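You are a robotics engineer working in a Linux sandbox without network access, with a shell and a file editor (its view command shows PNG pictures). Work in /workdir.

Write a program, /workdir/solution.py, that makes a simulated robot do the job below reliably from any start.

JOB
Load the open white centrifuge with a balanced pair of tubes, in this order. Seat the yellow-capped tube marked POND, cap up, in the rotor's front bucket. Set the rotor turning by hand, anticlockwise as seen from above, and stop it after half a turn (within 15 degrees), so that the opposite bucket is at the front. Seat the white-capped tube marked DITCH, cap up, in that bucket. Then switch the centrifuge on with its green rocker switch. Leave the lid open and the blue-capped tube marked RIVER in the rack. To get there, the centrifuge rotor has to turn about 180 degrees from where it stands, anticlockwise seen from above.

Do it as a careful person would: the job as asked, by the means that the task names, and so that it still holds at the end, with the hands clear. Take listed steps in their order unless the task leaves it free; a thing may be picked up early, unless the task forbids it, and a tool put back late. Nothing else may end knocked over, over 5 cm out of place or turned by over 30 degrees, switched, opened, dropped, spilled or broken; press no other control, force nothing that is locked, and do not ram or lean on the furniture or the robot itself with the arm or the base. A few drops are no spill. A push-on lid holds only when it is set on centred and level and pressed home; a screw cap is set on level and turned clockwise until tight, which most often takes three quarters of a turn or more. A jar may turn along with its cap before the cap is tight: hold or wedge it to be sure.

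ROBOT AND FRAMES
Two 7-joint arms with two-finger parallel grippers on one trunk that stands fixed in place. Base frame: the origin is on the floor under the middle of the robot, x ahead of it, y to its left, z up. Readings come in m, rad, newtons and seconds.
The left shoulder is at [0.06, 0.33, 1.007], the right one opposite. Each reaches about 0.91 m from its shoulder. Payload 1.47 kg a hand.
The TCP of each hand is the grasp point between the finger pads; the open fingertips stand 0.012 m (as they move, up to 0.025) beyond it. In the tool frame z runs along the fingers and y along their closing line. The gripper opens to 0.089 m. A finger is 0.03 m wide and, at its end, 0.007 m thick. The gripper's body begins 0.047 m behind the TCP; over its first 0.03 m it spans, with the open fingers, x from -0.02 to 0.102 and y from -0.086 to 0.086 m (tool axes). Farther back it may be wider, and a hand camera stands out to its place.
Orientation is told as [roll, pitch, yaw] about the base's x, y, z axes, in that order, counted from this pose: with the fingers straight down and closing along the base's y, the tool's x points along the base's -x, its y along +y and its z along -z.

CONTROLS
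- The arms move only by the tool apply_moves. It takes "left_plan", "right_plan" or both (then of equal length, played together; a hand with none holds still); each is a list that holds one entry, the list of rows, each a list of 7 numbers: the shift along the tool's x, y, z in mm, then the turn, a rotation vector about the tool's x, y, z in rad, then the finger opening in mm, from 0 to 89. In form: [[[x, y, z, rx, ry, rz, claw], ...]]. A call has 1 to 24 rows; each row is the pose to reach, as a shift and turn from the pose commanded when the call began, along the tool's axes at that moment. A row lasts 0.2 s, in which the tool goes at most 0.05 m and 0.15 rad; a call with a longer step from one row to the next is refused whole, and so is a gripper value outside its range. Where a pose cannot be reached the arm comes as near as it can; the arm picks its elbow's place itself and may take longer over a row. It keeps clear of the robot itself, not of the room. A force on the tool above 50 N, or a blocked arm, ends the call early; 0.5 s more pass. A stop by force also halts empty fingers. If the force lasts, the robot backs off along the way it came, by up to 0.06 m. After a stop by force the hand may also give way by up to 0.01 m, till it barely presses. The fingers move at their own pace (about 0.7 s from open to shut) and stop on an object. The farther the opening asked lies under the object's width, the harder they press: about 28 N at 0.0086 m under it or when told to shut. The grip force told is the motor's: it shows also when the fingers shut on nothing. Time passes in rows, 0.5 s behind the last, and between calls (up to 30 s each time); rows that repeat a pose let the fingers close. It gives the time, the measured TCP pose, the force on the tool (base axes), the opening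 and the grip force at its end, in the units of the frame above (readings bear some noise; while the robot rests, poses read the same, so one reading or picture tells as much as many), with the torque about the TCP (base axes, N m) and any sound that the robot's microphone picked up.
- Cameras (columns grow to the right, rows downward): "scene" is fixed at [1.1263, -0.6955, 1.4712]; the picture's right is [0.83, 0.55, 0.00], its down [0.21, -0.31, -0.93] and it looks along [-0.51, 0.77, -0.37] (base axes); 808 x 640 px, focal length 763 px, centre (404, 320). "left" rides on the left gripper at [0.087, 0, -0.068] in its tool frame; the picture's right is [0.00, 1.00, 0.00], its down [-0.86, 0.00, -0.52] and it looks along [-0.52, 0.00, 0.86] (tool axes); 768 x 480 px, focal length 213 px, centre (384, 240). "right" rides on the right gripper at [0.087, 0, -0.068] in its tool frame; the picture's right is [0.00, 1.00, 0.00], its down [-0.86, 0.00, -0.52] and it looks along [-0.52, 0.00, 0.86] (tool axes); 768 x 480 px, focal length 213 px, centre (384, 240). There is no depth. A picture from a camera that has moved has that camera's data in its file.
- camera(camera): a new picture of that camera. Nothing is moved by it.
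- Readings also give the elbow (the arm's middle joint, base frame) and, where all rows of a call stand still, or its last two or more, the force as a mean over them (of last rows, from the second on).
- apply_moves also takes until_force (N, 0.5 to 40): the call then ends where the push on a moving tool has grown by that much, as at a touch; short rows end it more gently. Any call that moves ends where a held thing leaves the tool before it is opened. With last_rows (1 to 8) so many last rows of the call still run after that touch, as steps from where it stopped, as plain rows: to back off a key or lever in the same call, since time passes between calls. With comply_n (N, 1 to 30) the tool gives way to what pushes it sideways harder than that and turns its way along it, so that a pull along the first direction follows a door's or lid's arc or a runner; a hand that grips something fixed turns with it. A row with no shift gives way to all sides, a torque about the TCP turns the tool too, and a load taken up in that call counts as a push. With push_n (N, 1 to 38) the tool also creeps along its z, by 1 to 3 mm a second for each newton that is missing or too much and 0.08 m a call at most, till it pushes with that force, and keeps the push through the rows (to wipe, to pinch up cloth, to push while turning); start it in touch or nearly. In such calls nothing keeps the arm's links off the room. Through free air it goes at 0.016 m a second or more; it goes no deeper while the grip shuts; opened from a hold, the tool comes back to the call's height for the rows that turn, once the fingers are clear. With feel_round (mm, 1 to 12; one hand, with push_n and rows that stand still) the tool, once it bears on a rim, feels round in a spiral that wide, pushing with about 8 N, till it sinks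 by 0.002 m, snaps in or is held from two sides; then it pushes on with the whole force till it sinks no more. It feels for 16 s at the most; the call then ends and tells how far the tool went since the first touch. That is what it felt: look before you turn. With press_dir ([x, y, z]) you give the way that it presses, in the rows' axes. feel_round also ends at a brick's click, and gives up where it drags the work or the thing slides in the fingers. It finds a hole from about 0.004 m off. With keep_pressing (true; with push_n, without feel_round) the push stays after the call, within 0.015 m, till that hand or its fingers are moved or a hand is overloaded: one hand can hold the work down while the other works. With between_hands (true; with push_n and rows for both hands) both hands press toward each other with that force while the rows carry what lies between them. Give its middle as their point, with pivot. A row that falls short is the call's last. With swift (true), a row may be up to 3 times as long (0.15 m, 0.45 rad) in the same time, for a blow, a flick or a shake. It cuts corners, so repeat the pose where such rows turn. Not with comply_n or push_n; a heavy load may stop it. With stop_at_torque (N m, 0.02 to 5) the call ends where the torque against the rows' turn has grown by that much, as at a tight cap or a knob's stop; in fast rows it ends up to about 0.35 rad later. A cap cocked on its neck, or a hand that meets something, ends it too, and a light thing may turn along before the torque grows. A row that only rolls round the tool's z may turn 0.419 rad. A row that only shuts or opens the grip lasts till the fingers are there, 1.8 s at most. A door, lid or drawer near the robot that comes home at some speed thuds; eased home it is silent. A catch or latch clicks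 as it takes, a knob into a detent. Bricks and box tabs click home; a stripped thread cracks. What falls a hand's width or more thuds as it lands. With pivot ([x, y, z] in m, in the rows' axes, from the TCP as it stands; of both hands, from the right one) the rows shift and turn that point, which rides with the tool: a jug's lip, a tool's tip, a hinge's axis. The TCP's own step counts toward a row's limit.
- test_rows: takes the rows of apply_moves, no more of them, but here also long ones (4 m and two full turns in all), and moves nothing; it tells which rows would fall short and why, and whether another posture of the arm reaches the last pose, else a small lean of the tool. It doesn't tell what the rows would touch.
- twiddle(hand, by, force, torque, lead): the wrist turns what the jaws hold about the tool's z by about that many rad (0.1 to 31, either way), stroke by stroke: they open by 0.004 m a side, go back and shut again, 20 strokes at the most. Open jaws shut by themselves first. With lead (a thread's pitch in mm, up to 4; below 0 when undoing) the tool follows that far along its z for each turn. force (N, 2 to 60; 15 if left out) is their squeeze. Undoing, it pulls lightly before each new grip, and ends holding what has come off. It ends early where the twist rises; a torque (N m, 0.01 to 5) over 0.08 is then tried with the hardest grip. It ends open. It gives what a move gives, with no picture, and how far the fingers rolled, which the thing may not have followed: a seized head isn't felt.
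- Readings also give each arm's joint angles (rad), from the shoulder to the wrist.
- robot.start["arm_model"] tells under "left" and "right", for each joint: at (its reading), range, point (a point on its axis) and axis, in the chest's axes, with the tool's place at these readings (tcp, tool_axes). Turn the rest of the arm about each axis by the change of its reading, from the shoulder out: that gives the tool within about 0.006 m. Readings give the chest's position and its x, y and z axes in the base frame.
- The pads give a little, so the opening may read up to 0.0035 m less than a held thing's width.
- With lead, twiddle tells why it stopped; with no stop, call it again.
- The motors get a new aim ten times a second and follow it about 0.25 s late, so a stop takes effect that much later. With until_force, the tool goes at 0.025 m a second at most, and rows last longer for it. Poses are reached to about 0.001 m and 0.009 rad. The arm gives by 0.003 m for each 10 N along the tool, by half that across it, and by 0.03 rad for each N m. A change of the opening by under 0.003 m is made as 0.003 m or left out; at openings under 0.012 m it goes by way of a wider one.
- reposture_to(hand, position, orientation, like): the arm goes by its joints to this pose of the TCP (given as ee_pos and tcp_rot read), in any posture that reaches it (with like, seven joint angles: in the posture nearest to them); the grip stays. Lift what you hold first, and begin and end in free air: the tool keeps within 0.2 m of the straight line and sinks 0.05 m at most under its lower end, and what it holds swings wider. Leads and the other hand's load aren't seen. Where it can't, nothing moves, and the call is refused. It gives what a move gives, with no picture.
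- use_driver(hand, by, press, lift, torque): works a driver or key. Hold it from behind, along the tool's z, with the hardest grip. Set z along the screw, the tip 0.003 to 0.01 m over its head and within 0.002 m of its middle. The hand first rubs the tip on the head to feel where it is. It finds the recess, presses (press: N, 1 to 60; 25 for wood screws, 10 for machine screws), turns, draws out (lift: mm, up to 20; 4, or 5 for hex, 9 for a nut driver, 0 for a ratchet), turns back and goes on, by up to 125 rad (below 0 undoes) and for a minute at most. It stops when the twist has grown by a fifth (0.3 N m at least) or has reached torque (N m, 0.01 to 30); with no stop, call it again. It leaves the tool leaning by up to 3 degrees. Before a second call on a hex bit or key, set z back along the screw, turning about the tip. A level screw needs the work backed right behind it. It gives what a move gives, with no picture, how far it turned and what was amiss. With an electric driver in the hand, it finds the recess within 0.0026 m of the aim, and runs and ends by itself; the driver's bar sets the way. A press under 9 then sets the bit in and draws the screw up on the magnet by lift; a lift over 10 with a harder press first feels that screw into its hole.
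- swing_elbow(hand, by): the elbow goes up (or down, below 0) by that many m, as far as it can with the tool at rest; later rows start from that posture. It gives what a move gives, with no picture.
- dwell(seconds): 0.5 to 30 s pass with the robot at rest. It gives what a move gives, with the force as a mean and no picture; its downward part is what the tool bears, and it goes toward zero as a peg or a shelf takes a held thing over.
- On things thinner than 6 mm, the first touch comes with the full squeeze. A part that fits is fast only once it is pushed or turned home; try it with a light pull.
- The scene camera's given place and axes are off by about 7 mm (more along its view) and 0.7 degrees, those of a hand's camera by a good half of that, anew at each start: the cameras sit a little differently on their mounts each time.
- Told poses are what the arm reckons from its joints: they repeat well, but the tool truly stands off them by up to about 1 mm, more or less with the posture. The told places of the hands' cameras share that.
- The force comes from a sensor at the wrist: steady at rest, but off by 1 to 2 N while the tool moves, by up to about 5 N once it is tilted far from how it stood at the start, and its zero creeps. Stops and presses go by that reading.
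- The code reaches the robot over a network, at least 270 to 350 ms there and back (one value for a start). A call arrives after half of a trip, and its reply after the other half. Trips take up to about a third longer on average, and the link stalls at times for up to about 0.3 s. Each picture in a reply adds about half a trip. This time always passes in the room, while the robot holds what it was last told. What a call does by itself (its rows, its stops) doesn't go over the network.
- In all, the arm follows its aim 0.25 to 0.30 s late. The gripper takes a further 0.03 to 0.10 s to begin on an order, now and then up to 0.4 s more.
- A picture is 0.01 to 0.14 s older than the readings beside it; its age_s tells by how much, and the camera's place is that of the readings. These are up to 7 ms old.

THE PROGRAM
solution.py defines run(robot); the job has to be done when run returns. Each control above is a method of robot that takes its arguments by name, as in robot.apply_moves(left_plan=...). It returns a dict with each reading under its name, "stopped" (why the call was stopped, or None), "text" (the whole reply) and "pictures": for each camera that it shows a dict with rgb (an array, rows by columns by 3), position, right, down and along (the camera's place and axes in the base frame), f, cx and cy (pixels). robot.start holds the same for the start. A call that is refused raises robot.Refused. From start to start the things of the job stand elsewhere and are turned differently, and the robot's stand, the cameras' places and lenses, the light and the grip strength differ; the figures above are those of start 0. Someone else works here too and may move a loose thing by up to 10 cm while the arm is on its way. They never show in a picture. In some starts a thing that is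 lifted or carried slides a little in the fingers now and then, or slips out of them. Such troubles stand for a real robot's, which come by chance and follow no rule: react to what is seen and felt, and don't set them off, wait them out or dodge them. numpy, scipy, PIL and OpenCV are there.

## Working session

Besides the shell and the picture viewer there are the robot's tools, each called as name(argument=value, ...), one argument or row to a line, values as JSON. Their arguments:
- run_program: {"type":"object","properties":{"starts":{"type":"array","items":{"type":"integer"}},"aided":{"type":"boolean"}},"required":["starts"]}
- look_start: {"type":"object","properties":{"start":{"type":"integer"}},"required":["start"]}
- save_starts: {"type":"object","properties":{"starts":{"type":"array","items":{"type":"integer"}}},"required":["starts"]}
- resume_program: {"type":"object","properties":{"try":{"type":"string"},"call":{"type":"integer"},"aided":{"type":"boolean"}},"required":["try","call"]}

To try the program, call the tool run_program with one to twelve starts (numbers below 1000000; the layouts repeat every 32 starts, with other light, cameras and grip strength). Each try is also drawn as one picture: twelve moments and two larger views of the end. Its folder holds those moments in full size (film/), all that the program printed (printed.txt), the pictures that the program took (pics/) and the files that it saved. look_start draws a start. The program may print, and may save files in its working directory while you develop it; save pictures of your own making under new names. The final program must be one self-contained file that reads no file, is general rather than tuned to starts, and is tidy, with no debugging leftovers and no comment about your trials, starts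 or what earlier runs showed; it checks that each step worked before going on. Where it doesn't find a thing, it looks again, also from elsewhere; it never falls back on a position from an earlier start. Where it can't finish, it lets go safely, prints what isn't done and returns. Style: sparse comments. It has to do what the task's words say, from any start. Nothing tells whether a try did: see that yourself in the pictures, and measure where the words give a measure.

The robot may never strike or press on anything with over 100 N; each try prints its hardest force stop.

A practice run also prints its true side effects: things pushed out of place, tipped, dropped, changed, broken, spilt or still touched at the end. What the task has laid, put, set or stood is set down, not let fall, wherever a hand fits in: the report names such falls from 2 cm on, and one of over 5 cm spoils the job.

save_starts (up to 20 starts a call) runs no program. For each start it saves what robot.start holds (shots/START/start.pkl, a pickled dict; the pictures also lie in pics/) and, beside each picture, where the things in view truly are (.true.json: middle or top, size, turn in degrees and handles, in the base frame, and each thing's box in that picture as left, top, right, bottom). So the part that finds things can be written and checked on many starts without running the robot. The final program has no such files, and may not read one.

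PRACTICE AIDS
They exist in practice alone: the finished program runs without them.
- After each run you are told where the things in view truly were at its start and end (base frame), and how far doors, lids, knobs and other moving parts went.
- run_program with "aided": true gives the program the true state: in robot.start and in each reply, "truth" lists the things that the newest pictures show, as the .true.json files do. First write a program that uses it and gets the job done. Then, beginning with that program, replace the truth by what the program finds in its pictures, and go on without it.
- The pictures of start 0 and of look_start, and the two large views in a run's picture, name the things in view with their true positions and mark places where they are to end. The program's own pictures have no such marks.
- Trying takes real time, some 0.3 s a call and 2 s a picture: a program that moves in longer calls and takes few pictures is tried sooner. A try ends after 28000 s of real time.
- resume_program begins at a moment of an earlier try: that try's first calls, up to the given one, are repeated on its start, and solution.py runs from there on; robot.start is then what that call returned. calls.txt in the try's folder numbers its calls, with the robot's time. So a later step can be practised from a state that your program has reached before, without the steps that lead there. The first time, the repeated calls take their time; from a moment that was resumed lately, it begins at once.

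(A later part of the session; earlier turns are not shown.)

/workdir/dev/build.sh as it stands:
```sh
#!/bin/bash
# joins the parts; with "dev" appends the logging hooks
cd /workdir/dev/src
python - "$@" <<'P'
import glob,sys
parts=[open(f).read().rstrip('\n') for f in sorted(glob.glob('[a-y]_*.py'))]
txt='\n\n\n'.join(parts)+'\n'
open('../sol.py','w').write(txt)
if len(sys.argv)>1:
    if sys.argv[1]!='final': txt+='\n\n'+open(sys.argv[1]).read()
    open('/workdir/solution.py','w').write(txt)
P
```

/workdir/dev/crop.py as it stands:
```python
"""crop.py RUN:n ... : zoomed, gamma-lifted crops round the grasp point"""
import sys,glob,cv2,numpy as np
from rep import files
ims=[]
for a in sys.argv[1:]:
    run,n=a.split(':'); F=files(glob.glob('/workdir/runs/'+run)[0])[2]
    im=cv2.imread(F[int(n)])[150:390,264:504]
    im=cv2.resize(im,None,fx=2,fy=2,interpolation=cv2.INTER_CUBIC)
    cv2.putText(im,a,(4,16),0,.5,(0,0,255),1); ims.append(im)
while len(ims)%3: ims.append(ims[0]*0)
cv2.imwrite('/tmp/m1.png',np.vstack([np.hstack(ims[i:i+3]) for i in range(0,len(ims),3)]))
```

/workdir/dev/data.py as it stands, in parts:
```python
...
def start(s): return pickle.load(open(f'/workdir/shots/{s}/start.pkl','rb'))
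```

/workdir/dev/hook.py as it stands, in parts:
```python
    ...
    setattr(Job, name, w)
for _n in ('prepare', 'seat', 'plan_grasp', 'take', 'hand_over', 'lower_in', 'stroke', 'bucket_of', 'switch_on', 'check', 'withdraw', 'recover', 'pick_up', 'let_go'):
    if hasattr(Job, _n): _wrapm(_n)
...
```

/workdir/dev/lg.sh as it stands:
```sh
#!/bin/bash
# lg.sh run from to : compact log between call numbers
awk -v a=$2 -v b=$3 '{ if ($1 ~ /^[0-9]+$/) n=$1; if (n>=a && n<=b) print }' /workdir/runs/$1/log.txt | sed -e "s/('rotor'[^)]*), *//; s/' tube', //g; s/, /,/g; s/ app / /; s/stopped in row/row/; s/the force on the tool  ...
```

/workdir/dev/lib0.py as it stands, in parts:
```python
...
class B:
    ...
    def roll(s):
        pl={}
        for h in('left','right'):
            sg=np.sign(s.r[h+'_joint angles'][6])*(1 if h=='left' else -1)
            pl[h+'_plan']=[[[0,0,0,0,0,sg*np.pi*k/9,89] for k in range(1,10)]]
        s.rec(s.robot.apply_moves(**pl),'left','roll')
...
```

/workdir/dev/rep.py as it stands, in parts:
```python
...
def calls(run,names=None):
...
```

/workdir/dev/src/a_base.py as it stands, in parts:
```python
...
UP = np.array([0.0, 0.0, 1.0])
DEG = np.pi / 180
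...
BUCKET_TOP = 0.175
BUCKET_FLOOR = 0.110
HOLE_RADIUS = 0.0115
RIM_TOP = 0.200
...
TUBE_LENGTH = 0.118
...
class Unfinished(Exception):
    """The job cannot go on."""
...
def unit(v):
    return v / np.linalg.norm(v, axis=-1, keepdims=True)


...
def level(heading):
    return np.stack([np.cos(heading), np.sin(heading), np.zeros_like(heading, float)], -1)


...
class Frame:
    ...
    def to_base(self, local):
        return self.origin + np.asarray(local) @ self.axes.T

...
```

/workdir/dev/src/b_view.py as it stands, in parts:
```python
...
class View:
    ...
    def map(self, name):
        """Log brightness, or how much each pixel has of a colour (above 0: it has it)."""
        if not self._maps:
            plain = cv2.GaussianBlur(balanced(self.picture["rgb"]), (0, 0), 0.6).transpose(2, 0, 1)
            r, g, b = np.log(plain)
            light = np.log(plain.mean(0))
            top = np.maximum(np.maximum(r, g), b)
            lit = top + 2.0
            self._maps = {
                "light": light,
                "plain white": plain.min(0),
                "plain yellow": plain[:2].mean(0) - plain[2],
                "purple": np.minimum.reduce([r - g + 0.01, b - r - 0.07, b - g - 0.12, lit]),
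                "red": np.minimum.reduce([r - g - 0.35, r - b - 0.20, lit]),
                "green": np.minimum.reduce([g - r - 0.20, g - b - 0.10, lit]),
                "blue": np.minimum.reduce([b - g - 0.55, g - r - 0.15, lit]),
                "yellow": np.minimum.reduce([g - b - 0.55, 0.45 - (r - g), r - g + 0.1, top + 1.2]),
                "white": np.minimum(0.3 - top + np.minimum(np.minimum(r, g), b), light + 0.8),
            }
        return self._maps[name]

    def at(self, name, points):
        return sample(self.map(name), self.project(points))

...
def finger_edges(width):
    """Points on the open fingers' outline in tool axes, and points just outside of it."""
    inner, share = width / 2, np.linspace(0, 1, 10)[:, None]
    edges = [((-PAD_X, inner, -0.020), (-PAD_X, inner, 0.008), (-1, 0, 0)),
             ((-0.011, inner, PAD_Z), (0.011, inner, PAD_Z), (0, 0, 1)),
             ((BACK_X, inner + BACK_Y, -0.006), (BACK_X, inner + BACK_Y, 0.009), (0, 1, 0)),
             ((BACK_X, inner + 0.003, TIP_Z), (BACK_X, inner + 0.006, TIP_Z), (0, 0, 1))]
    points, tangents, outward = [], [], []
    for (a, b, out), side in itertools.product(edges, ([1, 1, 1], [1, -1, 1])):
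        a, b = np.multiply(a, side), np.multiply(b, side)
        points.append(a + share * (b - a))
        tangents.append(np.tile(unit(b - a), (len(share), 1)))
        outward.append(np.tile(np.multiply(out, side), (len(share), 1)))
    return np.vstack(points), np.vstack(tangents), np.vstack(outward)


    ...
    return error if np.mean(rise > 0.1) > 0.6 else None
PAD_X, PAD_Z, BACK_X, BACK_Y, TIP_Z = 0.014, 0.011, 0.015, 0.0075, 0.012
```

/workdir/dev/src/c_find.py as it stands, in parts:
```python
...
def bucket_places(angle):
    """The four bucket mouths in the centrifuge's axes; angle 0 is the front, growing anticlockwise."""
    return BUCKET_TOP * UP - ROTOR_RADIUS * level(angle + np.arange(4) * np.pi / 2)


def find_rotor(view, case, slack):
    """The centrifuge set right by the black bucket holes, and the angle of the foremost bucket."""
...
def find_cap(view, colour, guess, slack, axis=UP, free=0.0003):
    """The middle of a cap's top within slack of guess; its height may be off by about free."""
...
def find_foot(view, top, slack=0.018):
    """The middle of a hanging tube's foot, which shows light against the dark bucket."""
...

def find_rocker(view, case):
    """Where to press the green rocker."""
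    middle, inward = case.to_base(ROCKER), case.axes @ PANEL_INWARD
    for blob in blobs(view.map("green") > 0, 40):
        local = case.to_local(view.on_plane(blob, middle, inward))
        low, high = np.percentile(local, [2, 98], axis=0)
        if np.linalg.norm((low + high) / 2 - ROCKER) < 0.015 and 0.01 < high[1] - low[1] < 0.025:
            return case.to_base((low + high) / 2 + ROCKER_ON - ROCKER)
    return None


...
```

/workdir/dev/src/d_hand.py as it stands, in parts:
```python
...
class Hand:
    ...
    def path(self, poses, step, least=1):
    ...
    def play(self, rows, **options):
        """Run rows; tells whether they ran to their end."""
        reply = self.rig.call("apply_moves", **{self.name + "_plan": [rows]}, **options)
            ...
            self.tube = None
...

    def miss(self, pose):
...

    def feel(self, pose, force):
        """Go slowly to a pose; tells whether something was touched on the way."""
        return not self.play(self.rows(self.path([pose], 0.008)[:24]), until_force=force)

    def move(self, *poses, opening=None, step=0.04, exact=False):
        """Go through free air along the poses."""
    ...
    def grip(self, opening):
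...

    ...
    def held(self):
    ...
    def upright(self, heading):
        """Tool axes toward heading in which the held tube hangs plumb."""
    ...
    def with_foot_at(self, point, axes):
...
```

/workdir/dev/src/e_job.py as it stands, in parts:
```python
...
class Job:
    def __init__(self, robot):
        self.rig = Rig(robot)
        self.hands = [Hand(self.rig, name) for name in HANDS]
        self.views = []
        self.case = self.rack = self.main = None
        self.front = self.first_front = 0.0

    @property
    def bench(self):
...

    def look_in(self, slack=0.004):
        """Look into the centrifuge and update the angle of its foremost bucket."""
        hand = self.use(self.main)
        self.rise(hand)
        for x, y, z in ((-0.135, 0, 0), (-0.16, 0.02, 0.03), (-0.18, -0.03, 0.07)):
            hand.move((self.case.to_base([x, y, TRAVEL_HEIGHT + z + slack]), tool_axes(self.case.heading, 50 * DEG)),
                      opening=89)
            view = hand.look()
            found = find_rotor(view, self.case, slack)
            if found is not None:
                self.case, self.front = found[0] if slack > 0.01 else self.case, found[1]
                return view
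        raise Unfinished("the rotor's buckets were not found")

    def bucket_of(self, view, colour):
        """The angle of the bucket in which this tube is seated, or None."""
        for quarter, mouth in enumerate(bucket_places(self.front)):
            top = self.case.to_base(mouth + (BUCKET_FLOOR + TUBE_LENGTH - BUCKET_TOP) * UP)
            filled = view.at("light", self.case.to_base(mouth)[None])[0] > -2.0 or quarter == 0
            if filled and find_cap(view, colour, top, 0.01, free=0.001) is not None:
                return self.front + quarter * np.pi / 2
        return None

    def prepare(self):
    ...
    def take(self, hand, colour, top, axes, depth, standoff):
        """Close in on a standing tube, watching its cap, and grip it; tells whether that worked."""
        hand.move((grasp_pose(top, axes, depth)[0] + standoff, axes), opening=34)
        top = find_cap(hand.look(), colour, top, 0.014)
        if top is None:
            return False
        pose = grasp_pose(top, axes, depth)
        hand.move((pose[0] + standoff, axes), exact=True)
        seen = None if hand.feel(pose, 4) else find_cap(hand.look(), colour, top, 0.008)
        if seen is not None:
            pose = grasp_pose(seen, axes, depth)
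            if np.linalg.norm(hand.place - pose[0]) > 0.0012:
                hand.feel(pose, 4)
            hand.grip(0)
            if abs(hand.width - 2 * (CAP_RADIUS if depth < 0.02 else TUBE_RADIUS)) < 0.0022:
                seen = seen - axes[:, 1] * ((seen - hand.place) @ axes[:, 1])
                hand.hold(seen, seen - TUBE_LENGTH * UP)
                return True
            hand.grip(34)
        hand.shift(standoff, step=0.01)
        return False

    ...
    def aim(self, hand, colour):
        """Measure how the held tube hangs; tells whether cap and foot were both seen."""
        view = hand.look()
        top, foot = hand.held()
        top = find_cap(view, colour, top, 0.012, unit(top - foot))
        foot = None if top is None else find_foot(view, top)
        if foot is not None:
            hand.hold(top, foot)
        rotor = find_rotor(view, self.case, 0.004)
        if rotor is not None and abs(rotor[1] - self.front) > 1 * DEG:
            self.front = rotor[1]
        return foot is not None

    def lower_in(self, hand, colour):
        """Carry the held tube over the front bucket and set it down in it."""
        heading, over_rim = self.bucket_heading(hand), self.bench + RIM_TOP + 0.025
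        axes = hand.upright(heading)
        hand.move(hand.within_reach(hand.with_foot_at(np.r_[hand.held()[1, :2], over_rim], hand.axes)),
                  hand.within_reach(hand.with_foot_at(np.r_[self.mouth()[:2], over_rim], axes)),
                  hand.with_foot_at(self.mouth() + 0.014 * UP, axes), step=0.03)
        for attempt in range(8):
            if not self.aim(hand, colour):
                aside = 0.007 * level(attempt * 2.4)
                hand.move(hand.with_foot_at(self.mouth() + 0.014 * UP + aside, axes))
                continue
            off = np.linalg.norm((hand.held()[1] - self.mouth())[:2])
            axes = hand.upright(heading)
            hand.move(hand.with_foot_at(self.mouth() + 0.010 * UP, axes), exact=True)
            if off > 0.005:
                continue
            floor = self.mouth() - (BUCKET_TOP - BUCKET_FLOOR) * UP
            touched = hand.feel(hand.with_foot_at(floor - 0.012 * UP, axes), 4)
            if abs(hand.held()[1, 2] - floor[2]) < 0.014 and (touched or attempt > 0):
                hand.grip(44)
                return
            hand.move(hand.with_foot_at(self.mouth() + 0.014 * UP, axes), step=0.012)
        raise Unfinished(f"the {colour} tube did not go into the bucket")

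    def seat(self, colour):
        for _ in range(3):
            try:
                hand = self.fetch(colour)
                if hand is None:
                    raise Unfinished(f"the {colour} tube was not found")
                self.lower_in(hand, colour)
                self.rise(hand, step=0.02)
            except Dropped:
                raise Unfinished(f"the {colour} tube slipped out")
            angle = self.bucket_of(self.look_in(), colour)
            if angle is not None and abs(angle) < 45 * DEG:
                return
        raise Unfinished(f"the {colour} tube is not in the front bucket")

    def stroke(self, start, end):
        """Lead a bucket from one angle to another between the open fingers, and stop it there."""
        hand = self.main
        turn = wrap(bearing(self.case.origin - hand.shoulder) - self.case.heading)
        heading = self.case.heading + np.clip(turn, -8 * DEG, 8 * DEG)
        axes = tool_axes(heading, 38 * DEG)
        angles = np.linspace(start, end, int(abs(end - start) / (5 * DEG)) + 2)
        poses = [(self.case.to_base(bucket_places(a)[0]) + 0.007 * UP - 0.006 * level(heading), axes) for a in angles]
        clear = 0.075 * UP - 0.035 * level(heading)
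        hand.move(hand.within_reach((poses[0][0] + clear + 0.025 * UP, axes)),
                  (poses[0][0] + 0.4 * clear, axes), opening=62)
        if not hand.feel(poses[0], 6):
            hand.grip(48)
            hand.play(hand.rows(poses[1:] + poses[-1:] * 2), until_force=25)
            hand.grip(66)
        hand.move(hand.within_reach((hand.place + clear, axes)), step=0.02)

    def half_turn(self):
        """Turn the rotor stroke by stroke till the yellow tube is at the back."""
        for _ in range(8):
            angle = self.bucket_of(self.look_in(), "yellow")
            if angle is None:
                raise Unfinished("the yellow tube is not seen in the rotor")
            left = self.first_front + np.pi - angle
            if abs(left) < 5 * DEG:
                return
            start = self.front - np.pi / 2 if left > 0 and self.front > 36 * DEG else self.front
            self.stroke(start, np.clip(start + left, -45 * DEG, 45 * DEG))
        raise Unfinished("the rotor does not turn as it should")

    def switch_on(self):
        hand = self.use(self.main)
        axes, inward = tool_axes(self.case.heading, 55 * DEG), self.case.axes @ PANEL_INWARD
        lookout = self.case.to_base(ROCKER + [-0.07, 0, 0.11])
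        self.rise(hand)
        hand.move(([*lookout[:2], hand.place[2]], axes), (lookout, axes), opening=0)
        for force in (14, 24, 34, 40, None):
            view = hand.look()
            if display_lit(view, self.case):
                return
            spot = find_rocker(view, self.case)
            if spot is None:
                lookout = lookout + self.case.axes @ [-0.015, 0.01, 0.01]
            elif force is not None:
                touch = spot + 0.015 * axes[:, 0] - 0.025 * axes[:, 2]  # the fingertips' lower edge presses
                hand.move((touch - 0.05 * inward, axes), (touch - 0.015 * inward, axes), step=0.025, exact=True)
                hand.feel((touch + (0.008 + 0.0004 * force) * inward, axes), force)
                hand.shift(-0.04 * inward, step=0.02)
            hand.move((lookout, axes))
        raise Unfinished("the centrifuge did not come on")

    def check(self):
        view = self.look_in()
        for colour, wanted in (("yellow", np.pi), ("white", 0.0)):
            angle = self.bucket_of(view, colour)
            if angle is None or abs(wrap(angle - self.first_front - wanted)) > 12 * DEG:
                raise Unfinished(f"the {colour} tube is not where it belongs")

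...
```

View /tmp/m1.png

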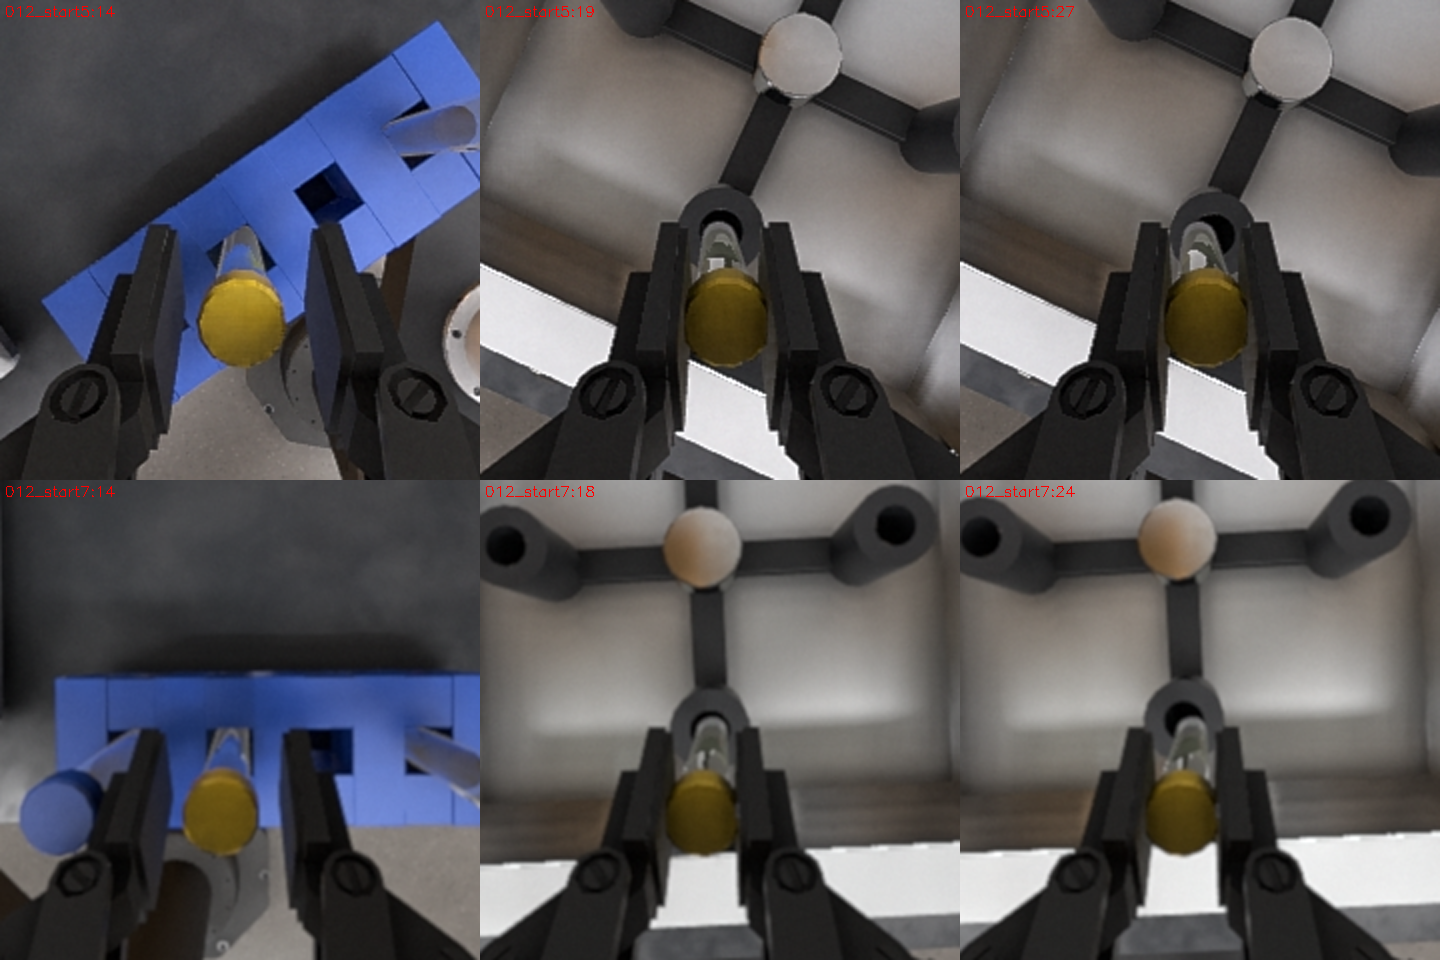

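```bash
cd /workdir/dev && ./lg.sh 012_start15 1 200 150 | grep -v "pic\|find_\|mount_\|^<" | sed -e 's/F \[[^]]*\]//' | cut -c1-110 | head -120
```

```text
 1 t3.2 l [0.3555,0.1654,1.2683] R(h0 t0)  w 0.0888 q [0.5,-0.2,-0.0,1.4,0.0,2.0,0.5] 
 1 t3.2 r [0.2854,-0.1457,1.3173] R(h-0 t0)  w 0.0888 q [0.3,-0.3,0.3,1.2,0.1,2.2,0.6] 
 2 t5.7 l [0.33,0.29,1.2965] R(h-0 t50)  w 0.0888 q [0.5,-1.1,-0.0,2.2,-0.4,1.2,0.5] 
 2 t5.7 r [0.3308,-0.2897,1.2968] R(h0 t50)  w 0.0888 q [0.3,-1.1,0.0,2.2,-0.3,1.2,0.3] 
 5 t11.1 l [0.7576,0.171,1.2228] R(h0 t50)  w 0.0888 q [0.5,0.3,-0.3,1.3,-0.2,0.7,0.4] 
> seat (yellow)
 7 t14.4 l [0.6759,-0.118,1.1994] R(h-30 t55)  w 0.0888 q [0.6,0.4,-0.0,1.3,-0.2,0.5,0.2] 
> plan_grasp ([0.7756,-0.1593,1.031],([0.7759,-0.2435,1.031],[0.775,-0.1172,1.031]))
 9 t19.5 l [0.3302,0.2876,1.298] R(h0 t50)  w 0.0888 q [0.6,-1.1,-0.0,2.2,-0.5,1.3,0.5] 
 10 t22.9 r [0.7656,-0.1578,1.2004] R(h0 t67)  w 0.034 q [-0.0,0.3,0.3,1.6,-1.1,0.3,1.1] 
> take (right,yellow,[0.7756,-0.1593,1.031],R(h-0 t67),0.0470,[0.0,0.0,0.082])
 11 t24.6 r [0.7671,-0.1597,1.0685] R(h-0 t67)  w 0.034 q [0.2,0.4,0.0,1.6,-1.8,0.2,1.8] 
 13 t26.2 r [0.7654,-0.1583,1.0698] R(h-0 t67)  w 0.034 q [0.2,0.4,0.0,1.7,-1.8,0.2,1.8] 
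 14 t30.3 r [0.7668,-0.1577,0.988] R(h-0 t67)  w 0.034 q [0.2,0.5,0.1,1.7,-2.2,0.3,2.2] 
 16 t31.9 r [0.7649,-0.1583,0.9879] R(h-0 t67)  w 0.034 q [0.2,0.5,0.1,1.7,-2.2,0.3,2.2] 
 17 t33.5 r [0.765,-0.1582,0.9882] R(h-0 t67)  w 0.0156 q [0.2,0.5,0.1,1.7,-2.2,0.3,2.2] 
 18 t35.3 r [0.7653,-0.1587,1.0578] R(h-0 t67)  w 0.0156 q [0.2,0.4,0.1,1.7,-1.8,0.2,1.9] 
> hand_over (right,yellow)
 19 t39.0 r [0.6008,-0.131,1.1771] R(h59 t67)  w 0.0156 q [-1.3,1.0,1.9,2.1,-0.5,0.4,-0.5] 
 20 t42.6 l [0.5966,-0.0134,1.2185] R(h-84 t67)  w 0.034 q [2.4,-1.0,-1.4,1.6,-0.2,0.8,-0.8] 
> take (left,yellow,[0.6071,-0.1226,1.2198],R(h-85 t67),0.0040,[-0.0032,0.0348,-0.0])
 21 t44.6 l [0.6024,-0.0768,1.2202] R(h-84 t67)  w 0.034 q [2.6,-1.0,-1.5,1.5,-0.2,0.7,-0.8] 
 23 t47.0 l [0.6028,-0.0789,1.2201] R(h-85 t67)  w 0.034 q [2.6,-1.0,-1.5,1.5,-0.2,0.7,-0.8] 
 24 t48.0 l [0.6045,-0.0771,1.219] R(h-85 t67)  w 0.034 q [2.6,-1.0,-1.5,1.5,-0.2,0.7,-0.8] 
 25 t50.2 l [0.6071,-0.112,1.2196] R(h-85 t67)  w 0.034 q [2.7,-0.9,-1.6,1.4,-0.3,0.7,-0.8] 
 27 t51.8 l [0.6073,-0.1142,1.2204] R(h-85 t67)  w 0.034 q [2.7,-1.0,-1.6,1.4,-0.3,0.7,-0.8] 
 28 t53.2 l [0.6069,-0.1145,1.2202] R(h-85 t67)  w 0.02 q [2.7,-0.9,-1.6,1.4,-0.3,0.7,-0.8] 
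 29 t54.9 r [0.6021,-0.1306,1.1767] R(h59 t67)  w 0.0405 q [-1.3,1.0,1.9,2.1,-0.5,0.4,-0.5] 
 30 t56.8 r [0.5555,-0.2081,1.1765] R(h59 t67)  w 0.0405 q [-1.6,1.2,2.0,2.2,-0.5,0.6,-0.5] 
> lower_in (left,yellow)
 31 t61.0 l [0.7729,0.1718,1.2164] R(h-12 t67)  w 0.02 q [2.7,-0.3,-2.4,1.6,-0.8,0.2,0.6] 
 33 t62.6 l [0.7807,0.1717,1.2169] R(h-12 t67)  w 0.02 q [2.7,-0.4,-2.4,1.5,-0.8,0.2,0.6] 
 35 t64.4 l [0.7724,0.1707,1.2127] R(h-13 t67)  w 0.02 q [2.7,-0.3,-2.4,1.6,-0.8,0.2,0.6] 
 37 t66.1 l [0.7721,0.1713,1.215] R(h-13 t67)  w 0.02 q [2.7,-0.3,-2.4,1.6,-0.8,0.2,0.6] 
 38 t70.5 l [0.7716,0.1709,1.1384] R(h-13 t67)  w 0.02 q [2.7,-0.4,-2.4,1.6,-1.3,0.1,1.1] STOP row 11 (left ha
 39 t72.2 l [0.7717,0.171,1.1384] R(h-13 t67)  w 0.0444 q [2.7,-0.4,-2.4,1.6,-1.3,0.1,1.1] 
 40 t73.9 l [0.7716,0.171,1.1993] R(h-13 t67)  w 0.0444 q [2.5,-0.4,-2.2,1.6,-1.1,0.2,0.8] 
 41 t75.0 r [0.5558,-0.2082,1.1993] R(h59 t67)  w 0.0405 q [-1.6,1.2,2.1,2.2,-0.5,0.6,-0.5] 
 42 t77.8 r [0.3299,-0.2899,1.2971] R(h0 t50)  w 0.0888 q [-2.4,1.1,3.1,2.2,-0.6,1.3,0.6] 
 43 t79.4 l [0.7574,0.1694,1.203] R(h1 t50)  w 0.0888 q [2.7,-0.4,-2.2,1.4,-0.9,0.8,0.7] 
> bucket_of (view,yellow)
 45 t81.0 l [0.7564,0.1687,1.2034] R(h1 t50)  w 0.0888 q [2.7,-0.4,-2.2,1.4,-0.9,0.8,0.7] 
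> bucket_of (view,yellow)
> stroke (-0.0045,0.7854)
 47 t83.5 l [0.7622,0.1715,1.1199] R(h-7 t38)  w 0.0621 q [2.7,-0.6,-2.1,1.3,-0.8,0.9,0.5] 
 48 t85.6 l [0.7756,0.1706,1.0914] R(h-7 t38)  w 0.0621 q [2.7,-0.6,-2.2,1.3,-0.8,0.8,0.5] 
 49 t87.1 l [0.776,0.1698,1.0916] R(h-7 t38)  w 0.0481 q [2.7,-0.6,-2.2,1.3,-0.9,0.8,0.5] 
 50 t91.8 l [0.8081,0.0925,1.0913] R(h-7 t38)  w 0.0481 q [3.1,-0.8,-2.3,0.9,-0.9,1.0,0.6] 
 51 t93.3 l [0.8081,0.0924,1.0913] R(h-7 t38)  w 0.0665 q [3.1,-0.8,-2.3,0.9,-0.9,1.0,0.6] 
 52 t95.1 l [0.7738,0.0971,1.1652] R(h-7 t38)  w 0.066 q [3.0,-0.7,-2.2,0.9,-0.9,1.1,0.5] 
 53 t96.3 l [0.764,0.1009,1.199] R(h-7 t38)  w 0.066 q [3.1,-0.7,-2.2,0.8,-0.9,1.2,0.5] 
 54 t97.8 l [0.7566,0.1682,1.2037] R(h1 t50)  w 0.0888 q [2.6,-0.5,-2.1,1.4,-0.9,0.8,0.8] 
> bucket_of (view,yellow)
> stroke (-0.8011,0.7854)
 56 t101.0 l [0.7943,0.2512,1.1227] R(h-8 t38)  w 0.0621 q [2.6,-0.7,-2.0,1.2,-0.8,0.9,0.4] 
 57 t104.0 l [0.8084,0.2484,1.0906] R(h-8 t38)  w 0.0621 q [2.6,-0.8,-2.1,1.2,-0.9,0.9,0.4] 
 58 t105.4 l [0.8085,0.2486,1.0896] R(h-8 t38)  w 0.0481 q [2.6,-0.8,-2.1,1.2,-0.9,0.9,0.4] 
 59 t113.7 l [0.8092,0.0927,1.0912] R(h-7 t38)  w 0.0481 q [3.0,-0.9,-2.2,0.9,-1.0,1.0,0.6] 
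 60 t115.5 l [0.8092,0.0927,1.0912] R(h-7 t38)  w 0.066 q [3.0,-0.9,-2.2,0.9,-1.0,1.0,0.6] 
 61 t117.3 l [0.7745,0.0971,1.1652] R(h-7 t38)  w 0.066 q [3.0,-0.8,-2.1,0.9,-1.0,1.1,0.5] 
 62 t119.3 l [0.7651,0.0998,1.1995] R(h-7 t38)  w 0.066 q [3.1,-0.7,-2.1,0.8,-1.0,1.2,0.5] 
 63 t121.5 l [0.7562,0.1677,1.2038] R(h1 t50)  w 0.0888 q [2.6,-0.5,-2.0,1.3,-1.0,0.9,0.8] 
> bucket_of (view,yellow)
> stroke (-0.8009,-0.0055)
 65 t124.0 l [0.7948,0.2511,1.1207] R(h-7 t38)  w 0.0621 q [2.6,-0.7,-2.0,1.2,-0.9,0.9,0.4] 
 66 t127.0 l [0.8083,0.2497,1.0922] R(h-7 t38)  w 0.0621 q [2.6,-0.8,-2.1,1.2,-0.9,0.9,0.4] 
 67 t128.4 l [0.8082,0.25,1.0919] R(h-7 t38)  w 0.0481 q [2.6,-0.8,-2.1,1.2,-0.9,0.9,0.4] 
 68 t133.1 l [0.7753,0.1703,1.0903] R(h-7 t38)  w 0.0481 q [2.7,-0.7,-2.1,1.3,-1.0,0.9,0.6] 
 69 t134.6 l [0.7753,0.1702,1.0903] R(h-7 t38)  w 0.066 q [2.7,-0.7,-2.1,1.3,-1.0,0.9,0.6] 
 70 t136.4 l [0.7408,0.1756,1.1656] R(h-7 t38)  w 0.066 q [2.6,-0.6,-2.0,1.3,-0.8,1.0,0.5] 
 71 t137.6 l [0.7407,0.1756,1.198] R(h-7 t38)  w 0.066 q [2.6,-0.6,-2.0,1.2,-0.8,1.1,0.5] 
 72 t139.0 l [0.7567,0.1682,1.2034] R(h0 t50)  w 0.0888 q [2.6,-0.5,-2.0,1.3,-1.0,0.8,0.8] 
> bucket_of (view,yellow)
> seat (white)
 74 t142.4 l [0.6749,-0.1216,1.1985] R(h-30 t55)  w 0.0888 q [3.1,-0.7,-1.9,1.2,-1.2,0.8,0.7] 
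> plan_grasp ([0.7757,-0.2437,1.031],([0.7755,-0.1171,1.031]))
 76 t146.6 l [0.3293,0.2884,1.2973] R(h0 t50)  w 0.0888 q [1.4,-1.2,-0.1,2.2,-1.0,1.7,0.9] 
 77 t149.8 r [0.7666,-0.2449,1.1985] R(h-0 t67)  w 0.034 q [-2.5,-0.2,2.5,1.7,-0.2,0.0,0.4] 
> take (right,white,[0.7757,-0.2437,1.031],R(h-1 t67),0.0470,[0.0,0.0,0.082])
 78 t151.4 r [0.7675,-0.2449,1.0696] R(h-1 t67)  w 0.034 q [-2.4,-0.4,2.4,1.9,-0.2,-0.3,0.5] 
 80 t152.9 r [0.7655,-0.2406,1.0703] R(h-0 t67)  w 0.034 q [-2.4,-0.4,2.4,1.9,-0.2,-0.3,0.5] 
 81 t157.1 r [0.7663,-0.2412,0.9876] R(h-0 t67)  w 0.034 q [-2.4,-0.6,2.3,2.0,-0.2,-0.5,0.6] 
 83 t158.6 r [0.7654,-0.2415,0.989] R(h-1 t67)  w 0.034 q [-2.4,-0.6,2.3,2.0,-0.2,-0.5,0.6] 
 84 t160.3 r [0.7655,-0.2415,0.9888] R(h-1 t67)  w 0.0156 q [-2.4,-0.6,2.3,2.0,-0.2,-0.5,0.6] 
 85 t162.1 r [0.7657,-0.2416,1.0587] R(h-0 t67)  w 0.0156 q [-2.3,-0.5,2.3,2.0,-0.3,-0.3,0.6] 
> hand_over (right,white)
 86 t166.4 r [0.584,-0.1888,1.1764] R(h53 t67)  w 0.0156 q [-2.4,0.3,2.5,2.1,1.1,0.7,-1.5] 
 87 t170.0 l [0.5899,-0.0745,1.2202] R(h-91 t67)  w 0.0345 q [2.8,-1.4,-1.1,1.4,-0.9,1.1,-0.5] 
> take (left,white,[0.5897,-0.1822,1.2198],R(h-91 t67),0.0040,[0.0005,0.035,-0.0])
 88 t171.3 l [0.5919,-0.1362,1.2204] R(h-91 t67)  w 0.0345 q [2.9,-1.4,-1.1,1.2,-1.0,1.0,-0.5] 
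 90 t172.8 l [0.5898,-0.1393,1.2192] R(h-91 t67)  w 0.0345 q [2.9,-1.4,-1.1,1.2,-1.0,1.0,-0.5] 
 91 t173.8 l [0.5922,-0.1385,1.2195] R(h-91 t67)  w 0.0345 q [2.9,-1.4,-1.1,1.2,-1.0,1.0,-0.5] 
 92 t176.1 l [0.592,-0.1733,1.2194] R(h-91 t67)  w 0.0345 q [3.1,-1.3,-1.1,1.1,-1.0,1.0,-0.5] 
 94 t178.0 l [0.5914,-0.1731,1.2197] R(h-91 t67)  w 0.02 q [3.0,-1.3,-1.1,1.1,-1.0,1.0,-0.5] 
 95 t179.4 r [0.5842,-0.1898,1.1765] R(h53 t67)  w 0.0405 q [-2.4,0.3,2.5,2.1,1.1,0.7,-1.5] 
 96 t181.3 r [0.5306,-0.2616,1.1766] R(h53 t67)  w 0.0405 q [-2.5,0.6,2.5,2.3,0.9,0.7,-1.5] 
> lower_in (left,white)
 97 t185.5 l [0.7718,0.1734,1.2152] R(h-12 t67)  w 0.02 q [2.3,-0.9,-1.5,1.5,-1.7,0.7,0.9] 
 99 t187.2 l [0.7694,0.1721,1.2153] R(h-13 t67)  w 0.02 q [2.3,-0.9,-1.5,1.5,-1.7,0.7,0.9] 
 100 t188.4 l [0.7707,0.1728,1.2141] R(h-13 t67)  w 0.02 q [2.3,-0.9,-1.5,1.5,-1.7,0.7,0.9] 
 101 t192.8 l [0.7696,0.1723,1.1377] R(h-13 t67)  w 0.02 q [2.3,-1.0,-1.6,1.7,-1.9,0.6,1.1] STOP row 11 (left 
 102 t194.2 l [0.7696,0.1724,1.1377] R(h-13 t67)  w 0.0444 q [2.3,-1.0,-1.6,1.7,-1.9,0.6,1.1] 
 103 t195.8 l [0.77,0.1727,1.1994] R(h-13 t67)  w 0.0444 q [2.3,-0.9,-1.5,1.6,-1.8,0.7,0.9] 
 104 t196.8 r [0.5306,-0.261,1.1994] R(h53 t67)  w 0.0405 q [-2.5,0.6,2.5,2.2,0.9,0.8,-1.4] 
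 105 t199.6 r [0.3303,-0.2905,1.297] R(h-0 t50)  w 0.0888 q [-2.4,1.1,3.1,2.2,-0.6,1.3,0.6] 
 106 t201.4 l [0.7565,0.169,1.2021] R(h1 t50)  w 0.0888 q [2.5,-0.8,-1.5,1.3,-1.5,1.2,0.9] 
> bucket_of (view,white)
> check ()
 108 t202.9 l [0.7564,0.1677,1.203] R(h1 t50)  w 0.0888 q [2.5,-0.8,-1.5,1.3,-1.5,1.1,0.9] 
> bucket_of (view,yellow)
> bucket_of (view,white)
> switch_on ()
 110 t206.3 l [0.5565,0.0026,1.0875] R(h0 t55)  w 0.0 q [2.4,-0.6,-1.4,2.0,-1.6,1.1,1.6] 
 display_lit () -> False
 112 t208.6 l [0.6003,0.0042,1.0107] R(h0 t55)  w 0.0 q [2.6,-0.6,-1.7,2.0,-1.8,1.1,1.7] 
 113 t210.6 l [0.6088,0.0037,0.9994] R(h0 t55)  w 0.0 q [2.6,-0.6,-1.7,2.0,-1.8,1.1,1.7] STOP row 4 (left hand
 114 t211.9 l [0.584,0.004,1.0309] R(h1 t55)  w 0.0 q [2.5,-0.6,-1.6,2.0,-1.7,1.1,1.7] 
 115 t213.3 l [0.5571,0.0014,1.0859] R(h1 t55)  w 0.0 q [2.4,-0.5,-1.4,2.0,-1.6,1.1,1.6] 
 display_lit () -> True
> withdraw ()
```

```bash
cd /workdir/dev && python - <<'E'
import pickle,numpy as np,glob
np.set_printoptions(precision=3,suppress=True,linewidth=160)
s=pickle.load(open(sorted(glob.glob('../shots/*/start.pkl'))[0],'rb'))
for h in ('left','right'):
    m=s['arm_model'][h]
    for k,v in m.items(): print(h,k,np.array(v).round(3).tolist())
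E
```

```text
left at [0.627, -0.303, 0.04, 1.334, 0.014, 2.111, -2.469]
left range [[-3.054, 3.054], [-2.025, 2.059], [-3.054, 3.054], [-0.052, 3.159], [-3.054, 3.054], [-1.658, 3.107], [-3.054, 3.054]]
left point [[0.06, 0.33, 0.0], [0.06, 0.33, 0.0], [-0.011, 0.381, 0.28], [0.029, 0.35, 0.295], [0.227, 0.191, 0.538], [0.227, 0.191, 0.538], [0.286, 0.144, 0.441]]
left axis [[0.0, 0.0, -1.0], [0.587, 0.81, 0.0], [0.241, -0.175, -0.954], [0.617, 0.787, 0.012], [-0.671, 0.534, -0.514], [0.623, 0.782, 0.0], [0.0, -0.0, 1.0]]Traceback (most recent call last):
  File "<stdin>", line 6, in <module>
numpy._core._exceptions._UFuncOutputCastingError: Cannot cast ufunc 'multiply' output from dtype('float64') to dtype('bool') with casting rule 'same_kind'
```

```bash
cd /workdir/dev
python - <<'E'
import re
def sub(f,a,b):
    s=open(f).read(); assert s.count(a)==1,(f,a,s.count(a)); open(f,'w').write(s.replace(a,b))
B='src/b_view.py'
sub(B,'PAD_X, PAD_Z, BACK_X, BACK_Y, TIP_Z = 0.014, 0.011, 0.015, 0.0075, 0.012\n','')
sub(B,'''    edges = [((-PAD_X, inner, -0.020), (-PAD_X, inner, 0.008), (-1, 0, 0)),
             ((-0.011, inner, PAD_Z), (0.011, inner, PAD_Z), (0, 0, 1)),
             ((BACK_X, inner + BACK_Y, -0.006), (BACK_X, inner + BACK_Y, 0.009), (0, 1, 0)),
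             ((BACK_X, inner + 0.003, TIP_Z), (BACK_X, inner + 0.006, TIP_Z), (0, 0, 1))]
''','''    edges = [((-0.014, inner, -0.020), (-0.014, inner, 0.008), (-1, 0, 0)),
             ((-0.011, inner, 0.011), (0.011, inner, 0.011), (0, 0, 1)),
             ((0.015, inner + 0.0075, -0.006), (0.015, inner + 0.0075, 0.009), (0, 1, 0)),
             ((0.015, inner + 0.003, 0.012), (0.015, inner + 0.006, 0.012), (0, 0, 1))]
''')
sub(B,'r - g + 0.1, top + 1.2])','r - g + 0.1, top + 1.8])')
D='src/d_hand.py'
sub(D,'''    def feel(self, pose, force):
        """Go slowly to a pose; tells whether something was touched on the way."""
        return not self.play(self.rows(self.path([pose], 0.008)[:24]), until_force=force)
''','''    def feel(self, *poses, force=4):
        """Go slowly along the poses; tells whether something was touched on the way."""
        rows = min(24 // len(poses), int(self.miss(poses[-1]) / 0.001) + 1)
        return not self.play(self.rows(self.path(poses, 0.04, rows)[:24]), until_force=force)
''')
J='src/e_job.py'
sub(J,'None if hand.feel(pose, 4) else','None if hand.feel(pose) else')
sub(J,'                hand.feel(pose, 4)\n','                hand.feel(pose)\n')
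sub(J,'hand.feel(poses[0], 6)','hand.feel(poses[0], force=6)')
sub(J,'''        top, foot = hand.held()
        top = find_cap(view, colour, top, 0.012, unit(top - foot))
        foot = None if top is None else find_foot(view, top)
''','''        top, foot = hand.held()
        seen = find_cap(view, colour, top, 0.012, unit(top - foot))
        top = top if seen is None else seen
        foot = find_foot(view, top)
''')
sub(J,'"""Measure how the held tube hangs; tells whether cap and foot were both seen."""','"""Measure how the held tube hangs; tells whether its foot was seen."""')
sub(J,'''        for attempt in range(8):
            if not self.aim(hand, colour):
                aside = 0.007 * level(attempt * 2.4)
                hand.move(hand.with_foot_at(self.mouth() + 0.014 * UP + aside, axes))
                continue
            off = np.linalg.norm((hand.held()[1] - self.mouth())[:2])
            axes = hand.upright(heading)
            hand.move(hand.with_foot_at(self.mouth() + 0.010 * UP, axes), exact=True)
            if off > 0.005:
                continue
            floor = self.mouth() - (BUCKET_TOP - BUCKET_FLOOR) * UP
            touched = hand.feel(hand.with_foot_at(floor - 0.012 * UP, axes), 4)
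            if abs(hand.held()[1, 2] - floor[2]) < 0.014 and (touched or attempt > 0):
                hand.grip(44)
                return
            hand.move(hand.with_foot_at(self.mouth() + 0.014 * UP, axes), step=0.012)
''','''        blocked = 0
        for attempt in range(12):
            seen = self.aim(hand, colour)
            if not seen and attempt < 3:
                hand.move(hand.with_foot_at(self.mouth() + 0.014 * UP + 0.007 * level(attempt * 2.1), axes))
                continue
            off = np.linalg.norm((hand.held()[1] - self.mouth())[:2])
            axes = hand.upright(heading)
            mouth = self.mouth() + 0.004 * (blocked > 1) * level(blocked * 2.4)
            hand.move(hand.with_foot_at(mouth + 0.010 * UP, axes), exact=True)
            if seen and off > 0.005 and attempt < 6:
                continue
            hand.feel(*(hand.with_foot_at(mouth - depth * UP, axes)
                        for depth in (0.008, BUCKET_DEPTH - 0.008, BUCKET_DEPTH + 0.010)))
            if mouth[2] - hand.held()[1, 2] > BUCKET_DEPTH - 0.014:
                hand.grip(44)
                return
            blocked += 1
            hand.move(hand.with_foot_at(self.mouth() + 0.014 * UP, axes), step=0.012)
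''')
sub('src/a_base.py','BUCKET_FLOOR = 0.110\n','BUCKET_DEPTH = 0.065\n')
sub(J,'(BUCKET_FLOOR + TUBE_LENGTH - BUCKET_TOP)','(TUBE_LENGTH - BUCKET_DEPTH)')
sub(J,'''        for force in (14, 24, 34, 40, None):''','''        for force in (12, 22, 32, 40, 40, None):''')
sub(J,'''(touch - 0.015 * inward, axes), step=0.025, exact=True)
                hand.feel((touch + (0.008 + 0.0004 * force) * inward, axes), force)
''','''(touch - 0.012 * inward, axes), step=0.025, exact=True)
                hand.feel((touch + (0.008 + 0.0003 * force) * inward, axes), force=force)
''')
# one look per change of the rotor
sub(J,'''    def bucket_of(self, view, colour):
        """The angle of the bucket in which this tube is seated, or None."""
        for quarter, mouth in enumerate(bucket_places(self.front)):
            top = self.case.to_base(mouth + (TUBE_LENGTH - BUCKET_DEPTH) * UP)
            filled = view.at("light", self.case.to_base(mouth)[None])[0] > -2.0 or quarter == 0
            if filled and find_cap(view, colour, top, 0.01, free=0.001) is not None:
                return self.front + quarter * np.pi / 2
        return None
''','''    def survey(self, *expected):
        """Note at what angle each tube is seated; looks from other places while one is missing."""
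        for lookout in range(3):
            self.seated = find_seated(self.look_in(first=lookout), self.case, self.front)
            if all(colour in self.seated for colour in expected):
                break
''')
sub(J,'''    def look_in(self, slack=0.004):''','''    def look_in(self, slack=0.004, first=0):''')
sub(J,'''        for x, y, z in ((-0.135, 0, 0), (-0.16, 0.02, 0.03), (-0.18, -0.03, 0.07)):
''','''        for x, y, z in np.roll([(-0.135, 0, 0), (-0.16, 0.02, 0.03), (-0.18, -0.03, 0.07)], -first, axis=0):
''')
sub(J,'''        self.front = self.first_front = 0.0
''','''        self.front = self.first_front = 0.0
        self.seated = {}
''')
sub(J,'''            angle = self.bucket_of(self.look_in(), colour)
            if angle is not None and abs(angle) < 45 * DEG:
                return
''','''            self.survey(colour, *self.seated)
            if self.seated.get(colour) == self.front:
                return
''')
sub(J,'''            angle = self.bucket_of(self.look_in(), "yellow")
            if angle is None:
                raise Unfinished("the yellow tube is not seen in the rotor")
            left = self.first_front + np.pi - angle
''','''            if "yellow" not in self.seated:
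                raise Unfinished("the yellow tube is not seen in the rotor")
            left = self.first_front + np.pi - self.seated["yellow"]
''')
sub(J,'''            self.stroke(start, np.clip(start + left, -45 * DEG, 45 * DEG))
''','''            self.stroke(start, np.clip(start + left, -45 * DEG, 45 * DEG))
            self.survey("yellow")
''')
sub(J,'''        view = self.look_in()
        for colour, wanted in (("yellow", np.pi), ("white", 0.0)):
            angle = self.bucket_of(view, colour)
''','''        for colour, wanted in (("yellow", np.pi), ("white", 0.0)):
            angle = self.seated.get(colour)
''')
sub('src/c_find.py','''def find_rocker(view, case):''','''def find_seated(view, case, front):
    """The tubes that stand in buckets, as {colour: angle of the bucket}."""
    seated = {}
    for colour, quarter in itertools.product(("yellow", "white"), range(4)):
        top = case.to_base(bucket_places(front)[quarter] + (TUBE_LENGTH - BUCKET_DEPTH) * UP)
        if colour not in seated and find_cap(view, colour, top, 0.01, free=0.001) is not None:
            seated[colour] = front + quarter * np.pi / 2
    return seated


def find_rocker(view, case):''')
E
./build.sh ../hook.py; python t_acc.py '01[12]_*' find_cap,find_foot
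cat > t_seat.py <<'E'
from rep import *
import sys
for run in sorted(glob.glob('../runs/'+sys.argv[1])):
    o=[]
    for name,v,a,k,t in calls(run,['find_rotor']):
        if abs(v.axes[2,2]+.95)>.06 or a[1]>.01: continue
        r=find_rotor(v,*a)
        if r is None: o.append('%d:norotor'%v.n); continue
        o.append('%d:%s'%(v.n,' '.join('%s%.0f'%(c[0],x/DEG) for c,x in find_seated(v,a[0],r[1]).items())))
    print(run[8:],*o)
E
python t_seat.py '01[12]_*'
```

```text
011_start0 8y:[-1.1  1.6 -2.9] 8w:[-0.9  1.2 -2.9] 11y:[-0.1  0.5 -2.8] 15y:[ 0.6  0.2 -2.9] 20y:[-0.3 -0.1 -3. ] 20F:[-0.1  0.7 -2.6] 27y:[-1.3  0.5 -0.9] 29y:[-1.3  0.5 -1.6] 38y:[-1.3  0.8 -3. ] 47y:[-1.8  2.3 -3.1] 56y:[-2.1  1.6 -2.6] 58w:[-0.8  1.7 -2.9] 61w:[ 0.1 -0.  -2.7] 64w:[ 0.3 -0.7 -2.7] 69w:[ 1.5  0.  -5.5] 69F:[-0.7  0.7 -5.1] 75w:[-1.  -0.2 -0.7] 79y:[-3.6  1.9 -2.6] 79w:[-1.5  0.2 -1.7]
012_start15 8y:[ 0.6 -0.3 -1. ] 8w:[ 0.9 -0.5 -1. ] 12y:[ 0.4  1.  -0.9] 15y:[-0.3  0.9 -0.4] 22y:[ 1.1  1.4 -0.2] 26y:[ 1.2  0.4 -0.4] 34y:[ 0.7  0.3 -0.6] 34F:[ 2.1 -0.8 -0.5] 36y:[ 2.2 -0.2 -2.8] 36F:[ 2.2 -0.2 -2.8] 44y:[ 1.5  0.5 -0.7] 46y:[ 1.6  0.5 -0.8] 55y:[ 1.4  0.8 -1.1] 64y:[-0.   0.7 -0.9] 73y:[-0.7  0.9 -0.8] 75w:[ 0.7 -0.7 -1. ] 79w:[ 0.4  1.4 -0.8] 82w:[-0.5  1.1 -0.1] 89w:[ 1.3  0.6 -0.3] 93w:[ 1.1 -0.4 -0.4] 98w:[ 3.3 -0.3 -3.8] 98F:[ 2.4 -0.4 -3.8] 107w:[ 1.3 -0.5 -0.3] 109y:[-0.9  0.  -0.8] 109w:[ 1.5 -0.5 -0.8]
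012_start5 8y:[-0.5 -0.9  1. ] 8w:[-0.3  0.1  1.1] 11y:[-0.3 -1.5  0.9] 14y:[-0.6 -1.1 -0.4] 19y:[-2.8  0.5 -5.8] 21y:[-2.7  0.1 -6.3] 23y:[-2.3 -0.4 -4.9] 25y:[-2.5  0.  -5. ] 27y:[-2.4 -0.1 -5.4] 29y:[-2.6  0.6 -5.3] 31y:[-2.6 -0.3 -6.1] 33y:[-2.1 -0.7 -5. ]
012_start7 8y:[ 0.  -0.6 -0.6] 8w:[ 1.4 -0.3 -0.6] 11y:[ 0.5  0.7 -0.8] 14y:[ 0.4  0.8 -1.5] 18y:[-1.7  0.5 -3.9] 20y:[-0.8  0.6 -3.6] 22y:[-0.6  1.3 -3.9] 24y:[-1.4  0.  -5.2] 26y:[-1.7 -0.3 -3.6] 28y:[-1.3 -0.1 -5.9] 30y:[-0.2  0.8 -3.7] 32y:[-1.8  0.3 -4. ]
012_start8 8y:[ 1.4 -0.2 -1.8] 8w:[ 1.3 -0.7 -1.8] 11y:[ 1.7 -0.  -1.8] 14y:[ 2.1 -0.2 -1.9] 18y:[ 3.4  0.5 -3.9] 18F:[ 2.1  0.1 -3.9] 24y:[ 1.5 -0.   0.8] 26y:[ 1.7 -0.2 -0. ] 35y:[ 1.4 -0.2 -1.9] 44y:[ 0.9 -0.1 -1.9] 53y:[ 0.4 -0.2 -1.2] 55w:[ 2.2 -1.3 -1.8] 59w:[ 1.4  0.2 -1.6] 63w:[0.3 0.  0.3] 70w:[ 0.8  0.1 -0.2] 73w:[ 0.7 -0.9 -1. ] 79w:[ 2.5  0.1 -3.9] 79F:[ 1.6  0.4 -3.9] 87w:[1.3 0.3 0.4] 89y:[ 0.6 -0.  -1.2] 89w:[1.1 0.2 0. ]
011_start0 27:y0 29:y0 38:y43 47:y132 56:y180 75:y179 w-1 77:y180 w-0 79:y179 w-1
012_start15 44:y-0 46:y-0 55:y44 64:y134 73:y179 107:y180 w-0 109:y180 w-0
012_start5 19: 21: 23: 25: 27: 29: 31: 33:
012_start7 18: 20: 22: 24:norotor 26: 28: 30: 32:
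012_start8 24:y-0 26:y-0 35:y44 44:y133 53:y179 87:y179 w-1 89:y179 w-1
```

```bash
cd /workdir/dev && sed -i 's/seen = find_cap(view, colour, top, 0.012, unit(top - foot))/seen = find_cap(view, colour, top, 0.012, unit(top - foot), free=0.00005)/' src/e_job.py && sed -i "s/'stroke', 'bucket_of',/'stroke',/" hook.py && ./build.sh ../hook.py && python -c "import sol"
```

```text
(no output)
```

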